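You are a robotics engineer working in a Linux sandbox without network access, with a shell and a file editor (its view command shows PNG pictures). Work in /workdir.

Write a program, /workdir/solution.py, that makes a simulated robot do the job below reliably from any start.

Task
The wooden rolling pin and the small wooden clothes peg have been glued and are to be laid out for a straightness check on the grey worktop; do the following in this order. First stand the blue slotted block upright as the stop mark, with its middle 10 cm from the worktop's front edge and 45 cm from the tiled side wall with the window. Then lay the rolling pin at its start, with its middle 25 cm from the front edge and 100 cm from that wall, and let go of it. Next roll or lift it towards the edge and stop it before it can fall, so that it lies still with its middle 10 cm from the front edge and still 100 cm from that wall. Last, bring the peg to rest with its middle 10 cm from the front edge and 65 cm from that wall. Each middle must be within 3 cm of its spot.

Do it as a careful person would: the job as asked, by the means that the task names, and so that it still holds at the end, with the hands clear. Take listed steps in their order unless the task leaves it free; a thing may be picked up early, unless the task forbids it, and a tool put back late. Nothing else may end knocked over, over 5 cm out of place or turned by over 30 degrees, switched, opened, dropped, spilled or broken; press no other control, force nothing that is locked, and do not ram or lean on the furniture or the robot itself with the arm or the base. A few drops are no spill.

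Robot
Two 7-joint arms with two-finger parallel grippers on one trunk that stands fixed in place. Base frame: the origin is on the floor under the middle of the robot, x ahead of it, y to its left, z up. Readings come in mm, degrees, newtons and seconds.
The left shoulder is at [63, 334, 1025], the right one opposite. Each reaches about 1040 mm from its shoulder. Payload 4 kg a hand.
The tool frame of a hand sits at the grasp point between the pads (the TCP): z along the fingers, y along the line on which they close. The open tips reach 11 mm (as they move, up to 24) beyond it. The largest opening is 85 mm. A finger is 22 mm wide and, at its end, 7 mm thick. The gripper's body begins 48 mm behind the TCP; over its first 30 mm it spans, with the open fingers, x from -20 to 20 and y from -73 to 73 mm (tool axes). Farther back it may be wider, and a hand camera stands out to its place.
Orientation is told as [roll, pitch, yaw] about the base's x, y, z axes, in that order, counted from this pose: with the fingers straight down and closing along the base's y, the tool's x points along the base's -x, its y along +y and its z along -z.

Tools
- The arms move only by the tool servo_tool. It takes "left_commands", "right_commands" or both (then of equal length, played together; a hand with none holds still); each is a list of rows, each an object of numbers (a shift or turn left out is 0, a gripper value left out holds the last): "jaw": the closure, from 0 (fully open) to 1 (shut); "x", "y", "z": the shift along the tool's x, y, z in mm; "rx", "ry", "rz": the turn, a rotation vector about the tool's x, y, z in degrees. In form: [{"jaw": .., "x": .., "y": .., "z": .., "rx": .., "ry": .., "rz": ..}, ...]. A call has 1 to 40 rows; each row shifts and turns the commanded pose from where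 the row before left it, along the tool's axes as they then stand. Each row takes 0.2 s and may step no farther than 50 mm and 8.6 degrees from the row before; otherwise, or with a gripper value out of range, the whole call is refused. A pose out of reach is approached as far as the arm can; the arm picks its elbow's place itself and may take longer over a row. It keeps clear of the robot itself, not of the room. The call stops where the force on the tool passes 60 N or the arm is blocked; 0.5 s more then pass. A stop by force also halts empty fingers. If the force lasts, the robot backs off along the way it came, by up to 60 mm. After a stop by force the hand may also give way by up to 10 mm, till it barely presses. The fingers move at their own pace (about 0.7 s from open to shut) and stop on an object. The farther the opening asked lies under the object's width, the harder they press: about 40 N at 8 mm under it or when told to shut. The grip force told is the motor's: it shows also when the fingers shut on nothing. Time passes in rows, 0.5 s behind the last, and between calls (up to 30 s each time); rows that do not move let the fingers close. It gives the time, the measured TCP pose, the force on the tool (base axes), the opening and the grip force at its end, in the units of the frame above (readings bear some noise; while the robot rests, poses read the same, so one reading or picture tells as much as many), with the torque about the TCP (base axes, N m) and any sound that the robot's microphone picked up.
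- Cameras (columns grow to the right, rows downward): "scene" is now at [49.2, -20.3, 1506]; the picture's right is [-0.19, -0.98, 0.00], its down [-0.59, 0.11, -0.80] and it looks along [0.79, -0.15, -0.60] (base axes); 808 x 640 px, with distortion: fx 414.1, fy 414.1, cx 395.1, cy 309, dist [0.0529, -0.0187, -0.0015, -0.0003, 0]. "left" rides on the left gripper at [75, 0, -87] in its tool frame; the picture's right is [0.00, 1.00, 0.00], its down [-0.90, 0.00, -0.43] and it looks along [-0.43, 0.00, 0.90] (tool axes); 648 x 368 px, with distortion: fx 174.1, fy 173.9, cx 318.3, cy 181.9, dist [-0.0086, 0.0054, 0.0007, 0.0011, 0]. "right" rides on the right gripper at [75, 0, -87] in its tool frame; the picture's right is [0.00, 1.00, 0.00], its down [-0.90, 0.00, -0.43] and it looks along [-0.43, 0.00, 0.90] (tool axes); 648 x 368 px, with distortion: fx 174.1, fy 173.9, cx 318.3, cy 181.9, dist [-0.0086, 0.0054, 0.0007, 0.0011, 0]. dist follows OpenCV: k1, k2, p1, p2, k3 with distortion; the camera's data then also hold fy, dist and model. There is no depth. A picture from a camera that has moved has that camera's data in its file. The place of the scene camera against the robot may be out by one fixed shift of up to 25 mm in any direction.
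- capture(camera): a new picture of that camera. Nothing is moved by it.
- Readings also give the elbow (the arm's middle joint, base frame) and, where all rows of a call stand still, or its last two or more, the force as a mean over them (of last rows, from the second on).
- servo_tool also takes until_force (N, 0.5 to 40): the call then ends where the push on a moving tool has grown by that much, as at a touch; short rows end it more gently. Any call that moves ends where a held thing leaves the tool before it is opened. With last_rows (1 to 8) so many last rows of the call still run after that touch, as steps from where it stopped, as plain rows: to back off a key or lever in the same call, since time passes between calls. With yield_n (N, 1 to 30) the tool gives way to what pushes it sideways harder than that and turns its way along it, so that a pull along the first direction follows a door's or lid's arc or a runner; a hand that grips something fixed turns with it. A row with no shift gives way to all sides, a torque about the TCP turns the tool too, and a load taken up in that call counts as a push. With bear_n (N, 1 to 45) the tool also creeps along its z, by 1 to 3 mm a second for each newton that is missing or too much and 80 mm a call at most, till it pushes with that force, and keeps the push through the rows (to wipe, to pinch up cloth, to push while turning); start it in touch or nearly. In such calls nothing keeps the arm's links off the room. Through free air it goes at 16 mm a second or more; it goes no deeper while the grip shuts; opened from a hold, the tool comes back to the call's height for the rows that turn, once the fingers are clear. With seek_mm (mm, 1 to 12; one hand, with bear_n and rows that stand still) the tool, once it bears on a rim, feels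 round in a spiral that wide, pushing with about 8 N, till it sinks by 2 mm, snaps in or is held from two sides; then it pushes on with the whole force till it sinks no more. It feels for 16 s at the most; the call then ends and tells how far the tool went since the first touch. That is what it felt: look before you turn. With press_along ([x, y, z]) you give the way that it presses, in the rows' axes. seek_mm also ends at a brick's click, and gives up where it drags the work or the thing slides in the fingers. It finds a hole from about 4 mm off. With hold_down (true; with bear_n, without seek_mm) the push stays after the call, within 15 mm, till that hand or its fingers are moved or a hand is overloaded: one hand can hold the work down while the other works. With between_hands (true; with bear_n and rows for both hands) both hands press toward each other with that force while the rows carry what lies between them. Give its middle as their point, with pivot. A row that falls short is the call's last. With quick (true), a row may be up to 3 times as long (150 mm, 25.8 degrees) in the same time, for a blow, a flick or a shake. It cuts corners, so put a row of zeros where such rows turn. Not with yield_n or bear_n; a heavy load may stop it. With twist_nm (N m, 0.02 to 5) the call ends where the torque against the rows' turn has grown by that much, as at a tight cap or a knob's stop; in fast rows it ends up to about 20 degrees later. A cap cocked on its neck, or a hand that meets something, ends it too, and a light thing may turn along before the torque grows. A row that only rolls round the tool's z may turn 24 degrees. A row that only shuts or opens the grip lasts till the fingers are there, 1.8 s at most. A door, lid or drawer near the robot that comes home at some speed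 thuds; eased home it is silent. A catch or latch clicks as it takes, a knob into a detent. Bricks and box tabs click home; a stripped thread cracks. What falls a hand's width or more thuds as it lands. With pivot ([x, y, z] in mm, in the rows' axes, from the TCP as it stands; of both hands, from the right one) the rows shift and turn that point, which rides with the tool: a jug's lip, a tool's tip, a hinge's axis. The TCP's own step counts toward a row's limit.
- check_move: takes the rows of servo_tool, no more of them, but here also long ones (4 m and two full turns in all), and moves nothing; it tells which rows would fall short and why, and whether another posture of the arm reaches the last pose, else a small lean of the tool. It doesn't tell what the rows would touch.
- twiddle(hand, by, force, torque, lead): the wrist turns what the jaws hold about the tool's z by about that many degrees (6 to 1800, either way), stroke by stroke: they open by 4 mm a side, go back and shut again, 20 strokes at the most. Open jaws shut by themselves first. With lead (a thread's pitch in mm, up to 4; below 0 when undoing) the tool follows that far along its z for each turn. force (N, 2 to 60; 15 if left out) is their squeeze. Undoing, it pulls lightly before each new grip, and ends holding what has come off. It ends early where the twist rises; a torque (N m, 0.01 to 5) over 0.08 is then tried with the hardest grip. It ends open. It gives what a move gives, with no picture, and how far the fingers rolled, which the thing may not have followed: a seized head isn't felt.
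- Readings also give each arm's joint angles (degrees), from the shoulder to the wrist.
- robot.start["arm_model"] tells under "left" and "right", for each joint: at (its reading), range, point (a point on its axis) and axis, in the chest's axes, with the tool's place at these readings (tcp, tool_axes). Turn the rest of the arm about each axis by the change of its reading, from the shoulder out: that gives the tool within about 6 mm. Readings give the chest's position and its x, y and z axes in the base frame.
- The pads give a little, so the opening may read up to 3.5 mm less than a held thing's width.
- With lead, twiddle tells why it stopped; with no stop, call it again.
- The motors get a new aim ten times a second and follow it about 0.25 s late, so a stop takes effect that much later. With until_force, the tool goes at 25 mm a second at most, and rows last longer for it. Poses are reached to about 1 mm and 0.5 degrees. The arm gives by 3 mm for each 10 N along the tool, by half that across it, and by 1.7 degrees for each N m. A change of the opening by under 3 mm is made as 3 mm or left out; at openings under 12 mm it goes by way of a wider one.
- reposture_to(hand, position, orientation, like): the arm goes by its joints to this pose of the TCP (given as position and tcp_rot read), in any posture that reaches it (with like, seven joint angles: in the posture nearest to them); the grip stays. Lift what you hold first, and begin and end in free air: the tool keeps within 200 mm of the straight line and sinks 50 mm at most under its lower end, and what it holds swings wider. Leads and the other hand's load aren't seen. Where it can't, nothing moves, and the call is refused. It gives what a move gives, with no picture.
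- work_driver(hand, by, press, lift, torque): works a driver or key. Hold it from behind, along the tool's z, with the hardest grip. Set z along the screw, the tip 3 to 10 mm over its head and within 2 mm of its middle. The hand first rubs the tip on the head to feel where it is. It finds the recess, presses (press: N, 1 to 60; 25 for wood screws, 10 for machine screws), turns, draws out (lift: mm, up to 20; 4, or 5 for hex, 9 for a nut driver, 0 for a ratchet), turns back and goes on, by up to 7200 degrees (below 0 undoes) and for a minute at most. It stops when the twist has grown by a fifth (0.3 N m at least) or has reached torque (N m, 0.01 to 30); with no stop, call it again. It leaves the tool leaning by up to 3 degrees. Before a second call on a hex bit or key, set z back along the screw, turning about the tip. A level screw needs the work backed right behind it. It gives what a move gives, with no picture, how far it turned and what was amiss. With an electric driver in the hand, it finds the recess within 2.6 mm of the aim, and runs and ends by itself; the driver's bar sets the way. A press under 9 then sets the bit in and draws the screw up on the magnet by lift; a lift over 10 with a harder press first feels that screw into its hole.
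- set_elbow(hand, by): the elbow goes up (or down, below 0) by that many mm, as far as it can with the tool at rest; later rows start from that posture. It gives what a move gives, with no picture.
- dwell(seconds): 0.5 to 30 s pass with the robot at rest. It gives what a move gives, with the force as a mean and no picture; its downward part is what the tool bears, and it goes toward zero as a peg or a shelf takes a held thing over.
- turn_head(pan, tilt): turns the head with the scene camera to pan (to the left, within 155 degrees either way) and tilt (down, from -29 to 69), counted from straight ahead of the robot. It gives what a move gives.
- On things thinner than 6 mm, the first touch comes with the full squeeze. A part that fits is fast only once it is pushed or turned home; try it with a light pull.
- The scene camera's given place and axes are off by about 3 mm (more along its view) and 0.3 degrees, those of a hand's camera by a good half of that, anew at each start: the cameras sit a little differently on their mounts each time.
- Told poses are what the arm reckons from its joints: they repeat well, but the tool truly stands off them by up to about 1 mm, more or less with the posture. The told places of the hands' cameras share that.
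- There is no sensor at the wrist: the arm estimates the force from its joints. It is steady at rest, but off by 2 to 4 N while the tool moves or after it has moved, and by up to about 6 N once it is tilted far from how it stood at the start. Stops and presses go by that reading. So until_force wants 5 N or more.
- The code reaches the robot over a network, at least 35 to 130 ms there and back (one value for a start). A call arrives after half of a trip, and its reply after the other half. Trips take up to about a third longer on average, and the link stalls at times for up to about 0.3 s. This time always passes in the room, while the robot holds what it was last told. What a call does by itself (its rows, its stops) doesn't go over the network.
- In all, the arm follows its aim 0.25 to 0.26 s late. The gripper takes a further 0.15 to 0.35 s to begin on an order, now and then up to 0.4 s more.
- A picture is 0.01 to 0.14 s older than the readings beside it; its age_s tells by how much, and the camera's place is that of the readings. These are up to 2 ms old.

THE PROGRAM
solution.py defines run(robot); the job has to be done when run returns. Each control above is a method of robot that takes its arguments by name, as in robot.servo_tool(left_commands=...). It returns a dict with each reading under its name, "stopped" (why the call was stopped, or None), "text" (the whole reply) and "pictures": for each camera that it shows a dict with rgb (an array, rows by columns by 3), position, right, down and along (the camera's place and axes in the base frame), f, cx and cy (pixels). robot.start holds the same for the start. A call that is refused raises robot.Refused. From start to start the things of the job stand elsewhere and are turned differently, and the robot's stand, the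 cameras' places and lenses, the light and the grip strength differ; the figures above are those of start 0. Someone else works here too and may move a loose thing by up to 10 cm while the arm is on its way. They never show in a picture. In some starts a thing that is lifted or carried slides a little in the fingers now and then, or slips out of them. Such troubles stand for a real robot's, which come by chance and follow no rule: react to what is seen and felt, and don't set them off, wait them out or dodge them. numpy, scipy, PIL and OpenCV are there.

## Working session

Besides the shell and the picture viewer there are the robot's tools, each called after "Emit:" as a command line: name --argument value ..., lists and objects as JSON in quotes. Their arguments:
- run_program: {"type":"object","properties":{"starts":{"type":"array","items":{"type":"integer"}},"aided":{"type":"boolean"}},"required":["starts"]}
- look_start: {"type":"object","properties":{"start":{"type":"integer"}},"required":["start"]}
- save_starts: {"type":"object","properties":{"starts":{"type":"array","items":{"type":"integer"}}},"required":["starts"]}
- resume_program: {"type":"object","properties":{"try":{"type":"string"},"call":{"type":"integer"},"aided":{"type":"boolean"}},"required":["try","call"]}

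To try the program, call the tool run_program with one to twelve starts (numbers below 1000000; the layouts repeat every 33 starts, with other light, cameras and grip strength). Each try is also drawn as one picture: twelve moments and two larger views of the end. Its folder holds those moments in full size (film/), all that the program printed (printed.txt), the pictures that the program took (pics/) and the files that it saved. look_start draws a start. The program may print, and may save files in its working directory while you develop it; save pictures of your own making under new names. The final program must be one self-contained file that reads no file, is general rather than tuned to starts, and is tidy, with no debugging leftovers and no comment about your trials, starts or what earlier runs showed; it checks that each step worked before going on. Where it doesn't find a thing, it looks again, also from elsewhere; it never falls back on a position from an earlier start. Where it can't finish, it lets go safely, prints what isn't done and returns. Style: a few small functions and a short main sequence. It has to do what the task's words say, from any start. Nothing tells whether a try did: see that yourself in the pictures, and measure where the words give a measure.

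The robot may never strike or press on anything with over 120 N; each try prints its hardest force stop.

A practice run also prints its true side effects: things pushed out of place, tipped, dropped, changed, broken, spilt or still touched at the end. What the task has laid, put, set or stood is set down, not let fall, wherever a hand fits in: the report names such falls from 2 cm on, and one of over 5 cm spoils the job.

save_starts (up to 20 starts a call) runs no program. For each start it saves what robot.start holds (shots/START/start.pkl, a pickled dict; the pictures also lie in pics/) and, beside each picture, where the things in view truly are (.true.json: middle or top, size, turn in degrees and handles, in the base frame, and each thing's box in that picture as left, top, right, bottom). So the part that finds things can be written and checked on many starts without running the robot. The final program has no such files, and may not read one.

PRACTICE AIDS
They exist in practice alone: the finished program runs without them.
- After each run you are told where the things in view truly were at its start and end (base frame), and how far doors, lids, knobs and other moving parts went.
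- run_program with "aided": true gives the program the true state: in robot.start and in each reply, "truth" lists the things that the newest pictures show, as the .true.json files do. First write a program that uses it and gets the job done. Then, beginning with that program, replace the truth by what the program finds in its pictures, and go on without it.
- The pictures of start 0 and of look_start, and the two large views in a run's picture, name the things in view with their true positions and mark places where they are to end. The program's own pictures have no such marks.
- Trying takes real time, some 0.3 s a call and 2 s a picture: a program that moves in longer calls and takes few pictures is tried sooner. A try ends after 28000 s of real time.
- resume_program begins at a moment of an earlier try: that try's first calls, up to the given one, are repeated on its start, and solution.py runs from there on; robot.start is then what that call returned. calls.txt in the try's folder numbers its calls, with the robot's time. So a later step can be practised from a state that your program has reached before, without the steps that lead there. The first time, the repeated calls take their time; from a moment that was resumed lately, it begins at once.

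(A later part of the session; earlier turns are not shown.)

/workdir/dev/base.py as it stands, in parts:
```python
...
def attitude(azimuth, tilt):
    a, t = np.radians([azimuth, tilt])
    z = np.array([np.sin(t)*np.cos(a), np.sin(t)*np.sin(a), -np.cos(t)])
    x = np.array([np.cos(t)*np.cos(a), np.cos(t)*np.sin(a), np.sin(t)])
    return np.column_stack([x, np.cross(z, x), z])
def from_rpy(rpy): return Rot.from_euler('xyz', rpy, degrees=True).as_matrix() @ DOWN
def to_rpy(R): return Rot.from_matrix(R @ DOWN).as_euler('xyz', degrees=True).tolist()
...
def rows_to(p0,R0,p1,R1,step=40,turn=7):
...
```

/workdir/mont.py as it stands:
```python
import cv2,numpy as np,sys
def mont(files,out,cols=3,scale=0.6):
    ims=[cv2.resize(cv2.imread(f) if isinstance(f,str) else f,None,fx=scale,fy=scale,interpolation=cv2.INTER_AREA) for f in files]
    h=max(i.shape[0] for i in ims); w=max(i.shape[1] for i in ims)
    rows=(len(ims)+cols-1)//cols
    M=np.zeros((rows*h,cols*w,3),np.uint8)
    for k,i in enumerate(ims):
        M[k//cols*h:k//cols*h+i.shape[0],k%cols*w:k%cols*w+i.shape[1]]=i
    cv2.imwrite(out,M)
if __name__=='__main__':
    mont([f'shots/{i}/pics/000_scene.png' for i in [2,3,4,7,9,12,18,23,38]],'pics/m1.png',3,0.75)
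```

```bash
cd /workdir; sed -e 's/stopped in row \([0-9]*\)[^[]*/ROW\1 /' runs/005_start0/printed.txt | cut -c1-230 | head -75
```

```text
go [ 799. -406. 1088.] 0 65 t 18.9 stop None [799.4, -407.4, 1087.3] [0.4, 64.9, -179.5] F [-0.5, -3.1, 2.7] T [0.22, 0.45, 0.6] w 85.3 0.2 q [-30.4, 33.1, -32.0, 93.9, -30.5, -9.2, 46.8] []
   truth [('blue', [887.0, -406.0, 1013.0], -90.0, 0), ('roll', [893.0, -117.0, 948.0], 0.0, 0), ('wood', [614.0, -242.0, 927.0], -90.0, 0)]
go [ 899. -406. 1042.] 0 65 t 24.0 stop None [898.4, -405.3, 1042.0] [0.4, 64.9, -179.5] F [-2.2, -0.1, 2.7] T [0.07, 0.48, -0.11] w 85.3 0.1 q [-18.7, 45.6, -20.6, 75.6, -32.2, -4.8, 47.2] []
   truth [('blue', [887.0, -406.0, 1013.0], -90.0, 0), ('roll', [893.0, -117.0, 948.0], 0.0, 0), ('wood', [614.0, -242.0, 927.0], -90.0, 0)]
dwell t 25.3 stop None [898.3, -405.3, 1042.1] [0.4, 64.9, -179.5] F [-2.2, -0.1, 2.9] T [0.07, 0.49, -0.11] w 85.3 0.0 q [-18.7, 45.6, -20.6, 75.6, -32.2, -4.8, 47.2] []
jaw 0 t 27.2 stop None [898.2, -405.4, 1042.3] [0.4, 65.0, -179.4] F [-2.3, -0.6, 2.4] T [0.13, 0.11, 0.06] w 68.0 39.4 q [-18.9, 45.7, -21.0, 75.7, -32.0, -5.0, 47.2] []
dwell t 28.3 stop None [898.2, -405.5, 1042.3] [0.4, 65.0, -179.4] F [-2.3, -0.8, 1.8] T [0.13, 0.09, 0.1] w 68.0 40.0 q [-19.0, 45.7, -21.0, 75.7, -32.0, -5.0, 47.2] []
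   truth [('blue', [887.0, -405.0, 1013.0], -90.0, 0), ('roll', [893.0, -117.0, 948.0], 0.0, 0), ('wood', [614.0, -242.0, 927.0], -90.0, 0)]
go [ 899. -406. 1054.] 0 65 t 29.7 stop None [899.4, -405.7, 1053.6] [-0.8, 64.9, 179.0] F [-0.9, 0.2, -1.1] T [0.12, 0.53, 0.14] w 68.0 39.3 q [-17.2, 44.5, -17.8, 74.6, -33.6, -2.8, 46.2] []
dwell t 30.8 stop None [899.1, -406.0, 1053.4] [-0.8, 64.9, 179.0] F [-0.2, -0.4, -1.2] T [0.11, 0.55, 0.03] w 68.0 39.7 q [-17.2, 44.5, -17.9, 74.7, -33.6, -2.9, 46.2] []
   truth [('blue', [888.0, -406.0, 1024.0], -90.0, 1), ('roll', [893.0, -117.0, 948.0], 0.0, 0), ('wood', [614.0, -242.0, 927.0], -90.0, 0)]
go [ 662. -550. 1054.] 0 65 t 35.4 stop None [663.0, -549.8, 1054.4] [-0.4, 65.3, 179.7] F [-0.3, 0.6, -0.4] T [-0.04, 0.73, -0.25] w 68.0 39.4 q [-76.2, 41.1, -64.6, 110.4, -4.8, -10.5, 44.8] []
dwell t 36.5 stop None [663.2, -549.9, 1054.7] [-0.3, 65.3, 179.7] F [-0.6, 0.8, -0.3] T [-0.09, 0.75, -0.26] w 68.0 38.9 q [-76.1, 41.0, -64.5, 110.4, -4.8, -10.4, 44.8] []
   truth [('blue', [652.0, -550.0, 1025.0], -90.0, 0), ('roll', [893.0, -117.0, 948.0], 0.0, 0), ('wood', [614.0, -242.0, 927.0], -90.0, 0)]
go [ 662. -550. 1037.] 0 65 t 39.2 stop ROW9 [662.0, -550.9, 1042.6] [0.5, 65.2, -179.5] F [-0.8, -1.1, 1.0] T [0.23, 0.47, 0.04] w 68.0 39.1 q [-76.0, 42.7, -64.6, 111.4, -6.9, -12.3, 48.5] []
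dwell t 40.3 stop None [662.3, -550.7, 1042.6] [0.7, 65.1, -179.4] F [-0.4, -0.9, -0.2] T [0.21, 0.49, 0.03] w 68.0 39.9 q [-75.9, 42.6, -64.5, 111.3, -6.9, -12.3, 48.5] []
   truth [('blue', [651.0, -551.0, 1013.0], -90.0, 0), ('roll', [893.0, -117.0, 948.0], 0.0, 0), ('wood', [614.0, -242.0, 927.0], -90.0, 0)]
jaw 85 t 41.8 stop None [662.3, -550.6, 1042.8] [0.7, 65.1, -179.4] F [-1.1, -0.2, 3.2] T [0.11, 0.53, -0.08] w 85.3 0.1 q [-75.9, 42.6, -64.5, 111.3, -6.9, -12.3, 48.5] []
   truth [('blue', [651.0, -551.0, 1013.0], -90.0, 0), ('roll', [893.0, -117.0, 948.0], 0.0, 0), ('wood', [614.0, -242.0, 927.0], -90.0, 0)]
go [ 562. -550. 1088.] 0 65 t 44.2 stop None [561.6, -550.6, 1088.4] [0.1, 64.8, -179.7] F [-2.1, -1.0, 3.6] T [0.27, 0.4, 0.0] w 85.3 0.0 q [-100.7, 37.1, -82.6, 120.3, -4.3, -4.1, 45.6] []
   truth [('blue', [651.0, -551.0, 1013.0], -90.0, 0), ('roll', [893.0, -117.0, 948.0], 0.0, 0), ('wood', [614.0, -242.0, 927.0], -90.0, 0)]
go [ 550 -550 1250] 0 45 t 46.2 stop None [550.6, -549.3, 1250.0] [-0.1, 45.2, -179.9] F [0.0, 0.0, 1.2] T [-0.03, 0.2, -0.13] w 85.3 0.0 q [-95.2, 15.8, -75.1, 79.2, -4.2, 55.1, 27.8] []
go [ 750 -117 1200] 0 42 t 49.4 stop None [751.1, -118.0, 1200.5] [-0.2, 41.8, 179.6] F [1.2, -1.1, 1.8] T [0.28, 0.34, 0.08] w 85.3 0.0 q [6.7, 35.9, -40.9, 49.2, 48.8, 67.8, -40.0] []
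go [ 812. -117. 1040.] 0 42 t 51.1 stop None [811.8, -115.4, 1042.3] [-0.1, 42.3, -179.8] F [0.4, -2.3, 2.2] T [0.31, 0.26, 0.29] w 85.3 0.1 q [5.4, 46.0, -36.3, 60.5, 57.5, 49.2, -51.1] []
   truth [('blue', [651.0, -551.0, 1013.0], -90.0, 0), ('roll', [893.0, -117.0, 948.0], 0.0, 0), ('wood', [614.0, -242.0, 927.0], -90.0, 0)]
go [ 886. -117.  958.] 0 42 t 56.3 stop None [886.3, -118.8, 955.9] [0.0, 41.9, 179.7] F [-1.4, -1.8, 1.2] T [0.22, 0.1, 0.28] w 85.3 0.1 q [8.0, 59.8, -33.3, 46.5, 58.1, 46.3, -46.2] []
   truth [('blue', [651.0, -551.0, 1013.0], -90.0, 0), ('roll', [893.0, -117.0, 948.0], 0.0, 0), ('wood', [614.0, -242.0, 927.0], -90.0, 0)]
dwell t 57.5 stop None [886.3, -119.1, 956.4] [0.0, 42.0, 179.7] F [-1.4, -1.9, 1.3] T [0.23, 0.11, 0.29] w 85.3 0.1 q [7.9, 59.8, -33.2, 46.6, 58.2, 46.3, -46.3] []
jaw 0 t 59.5 stop None [886.0, -119.3, 956.5] [-0.1, 42.0, 179.9] F [0.0, 0.2, 1.7] T [0.15, 0.12, 0.02] w 55.1 39.9 q [7.8, 59.6, -33.3, 46.9, 58.1, 46.1, -46.1] []
dwell t 60.6 stop None [886.1, -119.4, 956.5] [0.0, 42.0, 179.9] F [-0.3, -0.6, 1.8] T [0.11, 0.12, -0.06] w 55.1 40.4 q [7.8, 59.6, -33.2, 46.9, 58.2, 46.1, -46.2] []
   truth [('blue', [651.0, -551.0, 1013.0], -90.0, 0), ('roll', [893.0, -119.0, 948.0], 0.0, 0), ('wood', [614.0, -242.0, 927.0], -90.0, 0)]
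go [ 886. -117.  970.] 0 42 t 62.1 stop None [886.2, -117.0, 969.6] [-0.1, 41.9, 179.8] F [-0.4, -0.4, -5.5] T [0.25, 0.06, -0.01] w 55.1 39.6 q [8.2, 59.3, -33.8, 45.1, 57.2, 48.0, -44.6] []
dwell t 63.2 stop None [886.3, -117.1, 969.7] [-0.1, 41.9, 179.8] F [-0.4, -0.3, -5.6] T [0.24, 0.04, -0.02] w 55.1 40.0 q [8.2, 59.3, -33.8, 45.1, 57.2, 47.9, -44.6] []
   truth [('blue', [651.0, -551.0, 1013.0], -90.0, 0), ('roll', [893.0, -117.0, 961.0], 0.0, 0), ('wood', [614.0, -242.0, 927.0], -90.0, 0)]
go [793.   0. 970.] 0 42 t 66.0 stop None [792.8, -0.2, 970.8] [0.1, 42.0, 179.9] F [-0.2, -1.1, -4.4] T [0.14, 0.28, 0.05] w 55.1 39.1 q [20.4, 53.1, -28.9, 57.0, 62.3, 49.8, -64.3] []
dwell t 67.1 stop None [792.8, 0.1, 970.3] [-0.1, 41.9, 179.8] F [-1.3, -1.2, -3.1] T [0.23, 0.16, -0.04] w 55.1 39.5 q [20.3, 53.1, -29.0, 57.0, 62.2, 49.7, -64.2] []
   truth [('blue', [651.0, -551.0, 1013.0], -90.0, 0), ('roll', [800.0, 0.0, 961.0], 0.0, 0), ('wood', [614.0, -242.0, 927.0], -90.0, 0)]
go [793.   0. 954.] 0 42 t 69.8 stop None [793.4, 0.8, 956.5] [0.5, 41.9, -179.8] F [-1.6, 0.6, 0.0] T [0.1, 0.08, -0.12] w 55.1 39.6 q [20.8, 53.9, -28.0, 57.8, 63.0, 48.6, -65.5] []
dwell t 71.0 stop None [793.5, 0.6, 956.5] [0.4, 42.0, -179.8] F [-0.8, 0.1, 2.9] T [0.14, 0.35, 0.11] w 55.1 39.6 q [20.7, 53.9, -28.0, 57.8, 63.0, 48.5, -65.6] []
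   truth [('blue', [651.0, -551.0, 1013.0], -90.0, 0), ('roll', [800.0, 1.0, 948.0], 0.0, 0), ('wood', [614.0, -242.0, 927.0], -90.0, 0)]
jaw 85 t 73.2 stop None [793.3, 0.5, 956.7] [0.5, 41.9, -179.7] F [-0.9, 0.3, 1.0] T [0.11, 0.21, -0.03] w 84.7 0.0 q [20.7, 53.9, -28.0, 57.7, 62.8, 48.7, -65.3] []
   truth [('blue', [651.0, -551.0, 1013.0], -90.0, 0), ('roll', [800.0, 1.0, 948.0], 0.0, 0), ('wood', [614.0, -242.0, 927.0], -90.0, 0)]
go [ 719.    0. 1040.] 0 42 t 75.5 stop None [719.3, -0.3, 1037.3] [-0.2, 42.2, 179.9] F [0.3, -0.9, 1.2] T [0.13, 0.28, 0.08] w 84.7 0.1 q [21.3, 41.1, -29.3, 68.2, 59.4, 52.2, -67.9] []
   truth [('blue', [651.0, -551.0, 1013.0], -90.0, 0), ('roll', [800.0, 1.0, 948.0], 0.0, 0), ('wood', [614.0, -242.0, 927.0], -90.0, 0)]
dwell t 81.3 stop None [719.3, -0.2, 1037.5] [-0.2, 42.2, 179.9] F [-0.2, -0.8, 1.5] T [0.12, 0.31, 0.07] w 84.7 0.0 q [21.3, 41.1, -29.3, 68.2, 59.4, 52.2, -67.9] []
   truth [('blue', [651.0, -551.0, 1013.0], -90.0, 0), ('roll', [800.0, 1.0, 948.0], 0.0, 0), ('wood', [614.0, -242.0, 927.0], -90.0, 0)]
go [ 735.    0. 1047.] 0 33 t 82.5 stop None [735.4, -0.5, 1047.3] [-0.1, 33.0, -180.0] F [-1.2, -0.8, 0.6] T [0.2, -0.01, -0.13] w 84.7 0.1 q [20.2, 47.5, -34.3, 49.4, 49.6, 66.3, -51.1] []
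go [795   0 955] 0 33 t 87.5 stop None [795.3, -0.6, 954.5] [0.1, 33.0, -179.9] F [0.0, 1.4, 1.2] T [-0.02, 0.33, -0.19] w 84.7 0.1 q [19.9, 58.7, -33.1, 43.3, 52.9, 60.3, -50.0] []
   truth [('blue', [651.0, -551.0, 1013.0], -90.0, 0), ('roll', [800.0, 1.0, 948.0], 0.0, 0), ('wood', [614.0, -242.0, 927.0], -90.0, 0)]
jaw 0 t 89.6 stop None [795.0, -0.1, 954.8] [0.1, 33.0, -179.8] F [0.2, -0.1, 0.7] T [-0.08, 0.37, -0.09] w 55.1 39.5 q [20.0, 58.7, -33.1, 43.2, 52.9, 60.4, -49.9] []
go [795   0 967] 0 33 t 91.6 stop None [795.3, 0.0, 967.3] [0.1, 32.9, -179.9] F [0.2, 0.2, -5.8] T [0.17, 0.15, 0.11] w 55.1 39.9 q [20.2, 58.3, -33.3, 41.6, 52.2, 61.9, -48.6] []
go [645   0 967] 0 33 t 94.4 stop None [644.8, 0.3, 967.4] [0.1, 33.0, -179.8] F [0.6, 0.0, -4.5] T [0.0, 0.24, -0.03] w 55.1 39.5 q [21.3, 40.1, -30.8, 78.8, 55.4, 51.6, -72.4] []
   truth [('blue', [651.0, -551.0, 1013.0], -90.0, 0), ('roll', [650.0, 0.0, 960.0], 0.0, 0), ('wood', [614.0, -242.0, 927.0], -90.0, 0)]
go [650  -5 967] 90 33 t 99.8 stop None [649.4, -4.7, 966.4] [-0.1, 33.1, -90.5] F [-1.8, 0.8, -3.8] T [-0.19, -0.17, -0.19] w 55.1 40.1 q [-9.6, 66.8, -79.9, 57.7, 42.0, 70.2, 45.8] []
dwell t 100.9 stop None [649.6, -5.2, 966.7] [0.0, 33.0, -90.5] F [-1.3, 0.7, -3.3] T [-0.16, -0.11, -0.14] w 55.1 39.6 q [-9.6, 66.7, -79.9, 57.8, 42.0, 70.2, 45.7] []
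   truth [('blue', [651.0, -551.0, 1013.0], -90.0, 0), ('roll', [650.0, 0.0, 954.0], 89.0, 2), ('wood', [614.0, -242.0, 927.0], -90.0, 0)]
go [650  -5 950] 90 33 t 103.1 stop ROW7 [649.8, -5.2, 959.7] [-0.4, 32.8, -90.4] F [0.5, -0.7, -1.1] T [0.04, 0.06, 0.04] w 55.1 40.0 q [-9.4, 67.3, -79.4, 57.5, 41.9, 70.3, 46.3] []
dwell t 104.2 stop None [649.8, -5.1, 959.7] [-0.4, 32.8, -90.3] F [0.3, -0.9, -2.1] T [0.0, 0.07, 0.05] w 55.1 40.1 q [-9.4, 67.3, -79.4, 57.5, 41.9, 70.3, 46.4] []
   truth [('blue', [651.0, -551.0, 1013.0], -90.0, 0), ('roll', [650.0, 0.0, 948.0], 90.0, 0), ('wood', [614.0, -242.0, 927.0], -90.0, 0)]
jaw 85 t 106.6 stop None [650.3, -5.0, 958.4] [-0.2, 33.0, -90.3] F [-0.6, 0.7, -0.2] T [0.2, -0.16, 0.02] w 84.7 0.1 q [-9.6, 67.3, -79.4, 57.8, 41.9, 69.8, 46.4] []
   truth [('blue', [651.0, -551.0, 1013.0], -90.0, 0), ('roll', [650.0, 0.0, 948.0], 90.0, 0), ('wood', [614.0, -242.0, 927.0], -90.0, 0)]
go [ 650  -60 1060] 90 33 t 109.0 stop None [649.4, -59.7, 1060.0] [-0.1, 33.1, -89.8] F [-1.2, 0.5, 2.0] T [-0.14, -0.12, 0.01] w 84.7 0.1 q [-12.2, 60.8, -83.5, 48.4, 37.7, 83.5, 50.5] []
   truth [('blue', [651.0, -551.0, 1013.0], -90.0, 0), ('roll', [650.0, 0.0, 948.0], 90.0, 0), ('wood', [614.0, -242.0, 927.0], -90.0, 0)]
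dwell t 119.7 stop None [649.5, -60.0, 1060.4] [-0.1, 33.1, -89.8] F [-1.3, 0.5, 2.2] T [-0.13, -0.19, -0.01] w 84.7 0.1 q [-12.2, 60.8, -83.5, 48.4, 37.7, 83.5, 50.5] []
   truth [('blue', [651.0, -551.0, 1013.0], -90.0, 0), ('roll', [650.0, 0.0, 948.0], 90.0, 0), ('wood', [614.0, -242.0, 927.0], -90.0, 0)]
go [ 600 -242 1060] 0 10 t 123.3 stop None [599.4, -241.5, 1060.0] [0.0, 10.3, 179.8] F [0.9, 0.8, 0.5] T [0.08, 0.33, -0.05] w 84.7 0.0 q [-18.9, 35.0, -55.7, 70.7, 33.9, 79.4, -33.1] []
jaw 40 t 124.7 stop None [599.6, -241.7, 1060.0] [0.0, 10.3, 179.8] F [0.5, 0.9, 0.3] T [0.01, 0.3, 0.01] w 40.5 0.1 q [-18.8, 35.1, -55.7, 70.6, 34.0, 79.5, -33.1] []
   truth [('blue', [651.0, -551.0, 1013.0], -90.0, 0), ('roll', [650.0, 0.0, 948.0], 90.0, 0), ('wood', [614.0, -242.0, 927.0], -90.0, 0)]
go [ 612 -242  946] 0 10 t 130.0 stop None [611.6, -241.8, 946.0] [-0.1, 9.7, 179.8] F [0.4, -0.3, -0.4] T [0.03, 0.05, -0.21] w 40.5 0.1 q [-18.2, 41.6, -51.5, 81.7, 39.3, 64.7, -38.5] []
   truth [('blue', [651.0, -551.0, 1013.0], -90.0, 0), ('roll', [650.0, 0.0, 948.0], 90.0, 0), ('wood', [614.0, -242.0, 927.0], -90.0, 0)]
jaw 0 t 131.6 stop None [611.6, -241.9, 946.3] [-0.1, 9.8, 179.8] F [0.4, -0.3, -0.3] T [0.04, 0.05, -0.21] w 12.9 39.7 q [-18.2, 41.6, -51.5, 81.7, 39.3, 64.7, -38.5] []
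dwell t 132.7 stop None [611.6, -241.9, 946.3] [-0.1, 9.8, 179.8] F [0.4, -0.3, -0.1] T [0.04, 0.04, -0.2] w 12.9 39.7 q [-18.2, 41.6, -51.5, 81.7, 39.3, 64.7, -38.6] []
   truth [('blue', [651.0, -551.0, 1013.0], -90.0, 0), ('roll', [650.0, 0.0, 948.0], 90.0, 0), ('wood', [614.0, -242.0, 927.0], -90.0, 0)]
go [ 612 -242  958] 0 10 t 134.1 stop None [612.3, -241.9, 957.6] [0.0, 10.2, -179.7] F [0.2, 0.3, -0.1] T [-0.03, -0.02, -0.05] w 12.9 40.1 q [-18.8, 41.2, -52.9, 80.9, 39.6, 66.0, -38.1] []
   truth [('blue', [651.0, -551.0, 1013.0], -90.0, 0), ('roll', [650.0, 0.0, 948.0], 90.0, 0), ('wood', [615.0, -242.0, 938.0], -90.0, 0)]
```

View /workdir/runs/005_start0/film.png

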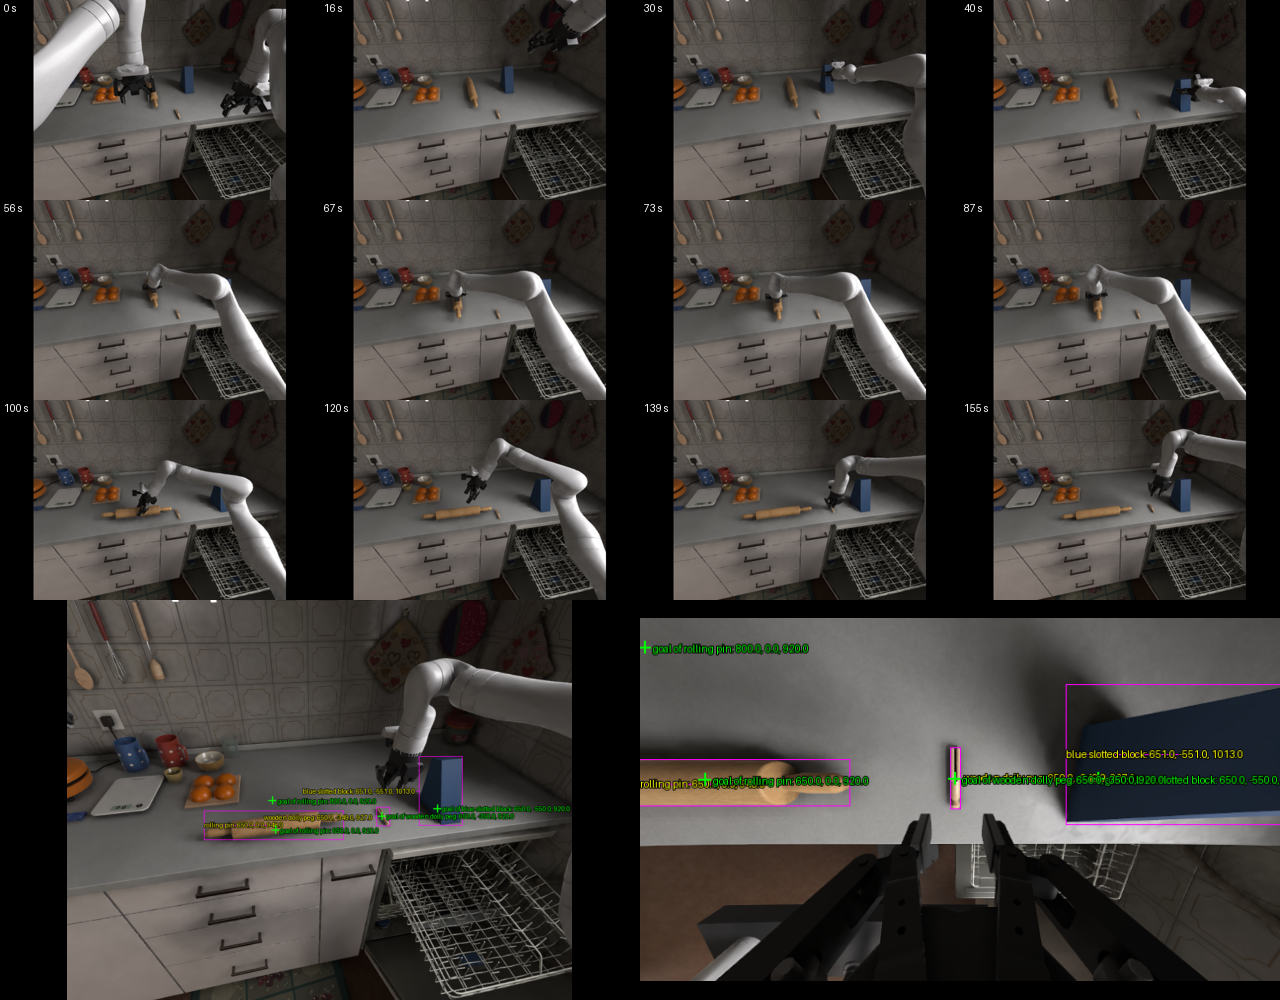

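```bash
cd /workdir; python3 -c "
from mont import *
import glob
f=sorted(glob.glob('runs/005_start0/pics/*right.png'))[1:]
print(len(f),[x[-13:-10] for x in f])
mont([f[i] for i in [0,1,2,4,6,7,8,9,10,12,15,18,19,22,24,25,26,28,30,31]],'pics/m2.png',4,0.75)"
```

```text
33 ['006', '009', '013', '017', '021', '024', '027', '029', '034', '037', '041', '045', '049', '052', '055', '057', '060', '064', '069', '073', '076', '079', '081', '084', '087', '090', '093', '095', '097', '101', '103', '105', '108']
```

View /workdir/pics/m2.png

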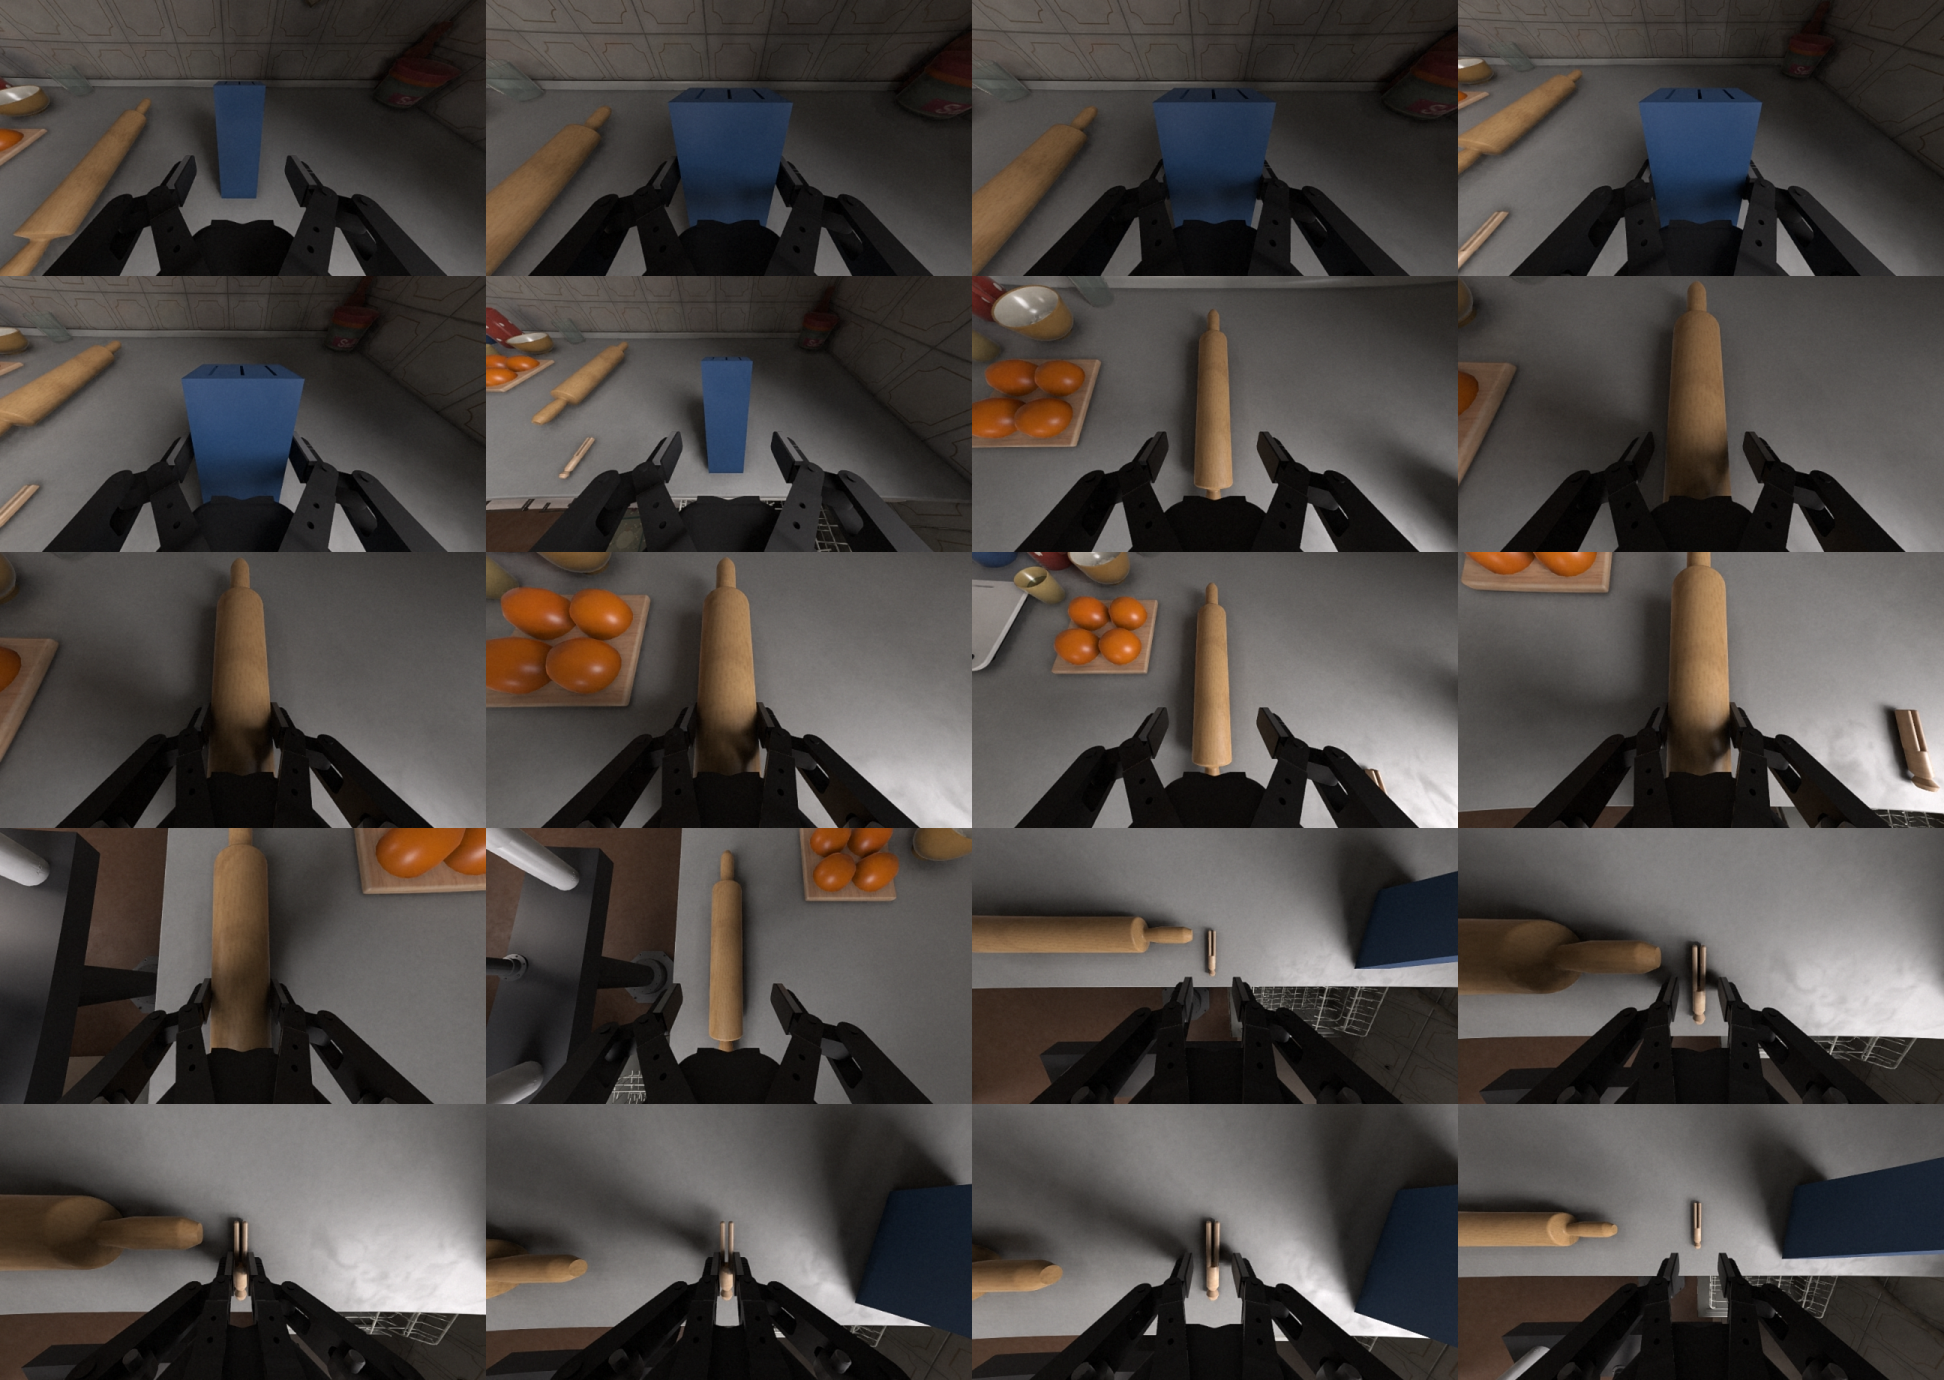

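```bash
cd /workdir; cat > dev/x3.py <<'E'
def posture(side,p,R):
    sg=1 if side=='right' else -1
    w=p-309.5*R[:,2]-np.array([60,-335*sg,1025]); d=np.linalg.norm(w)
    psi=np.arctan2(w[1],w[0])
    q2=np.arccos(w[2]/d)-np.arccos((421**2+d*d-314**2)/(2*421*d))
    q4=np.arccos((d*d-421**2-314**2)/(2*421*314))
    M=Rot.from_euler('ZY',[psi,q2+q4]).as_matrix().T@R@np.diag([-1.,-1,1])
    a,b,c=Rot.from_matrix(M).as_euler('ZYZ',degrees=True)
    if abs(a)+abs(c)>180: a,b,c=a-180*np.sign(a),-b,c-180*np.sign(c)
    return [sg*np.degrees(psi),np.degrees(q2),0,np.degrees(q4),-sg*a,b,-sg*c]
def run(robot):
    st={'s':robot.start}
    def show(tag,side,r):
        print(tag,'t',r['t'],'stop',r['stopped'],r[side+'_position'],r[side+'_tcp_rot'],'q',r[side+'_joint angles'])
    def jump(side,p,az,t):
        p=np.array(p,float);R=attitude(az,t); q=posture(side,p,R)
        try:
            r=robot.reposture_to(hand=side,position=p.tolist(),orientation=to_rpy(R),like=[float(x) for x in q]); st['s']=r
            show(f'jump {p.round()} {np.round(q)}',side,r)
        except robot.Refused as e: print('REFUSED',side,p,az,t,np.round(q),e)
    def go(side,p,az,t,step=40,turn=7,**kw):
        s=st['s']
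        rows=rows_to(np.array(s[side+'_position']),from_rpy(s[side+'_tcp_rot']),np.array(p,float),attitude(az,t),step,turn)
        r=robot.servo_tool(**{side+'_commands':rows+[{}]},**kw); st['s']=r
        show(f'go {np.round(p)} {az} {t}',side,r)
    T={}
    def cap(c):
        r=robot.capture(camera=c)
        for t in r['truth']: T[t['name']]=t
    jump('left',(450,334,1380),0,45)
    jump('right',(480,-334,1290),0,45)
    cap('left');cap('right')
    w=T['grey worktop']; al=w['yaw']+90;a=np.radians(al)
    U=np.array([np.cos(a),np.sin(a),0]);V=np.array([-U[1],U[0],0]);O=np.r_[w['top'][:2],0]-340*U-1150*V
    P=lambda u,v,z:O+u*U+v*V+[0,0,z]
    sl=np.array([60,335,0])-O;sr=np.array([60,-335,0])-O
    go('left',P(-20,sl@V,1220),al,30);cap('left')
    go('left',(450,334,1380),0,45)
    go('right',P(-20,sr@V,1220),al,30);cap('right')
    u0=max(sr@U+480,-40)
    for du,z in ((0,1230),(110,1240),(40,1350)):
        go('right',P(u0+du,sr@V-200,z),al-45,75);cap('right')
    jump('right',P(u0+50,sr@V-100,1300),al,50);cap('right')
E
cat dev/base.py dev/x3.py > solution.py
```

```text
(no output)
```

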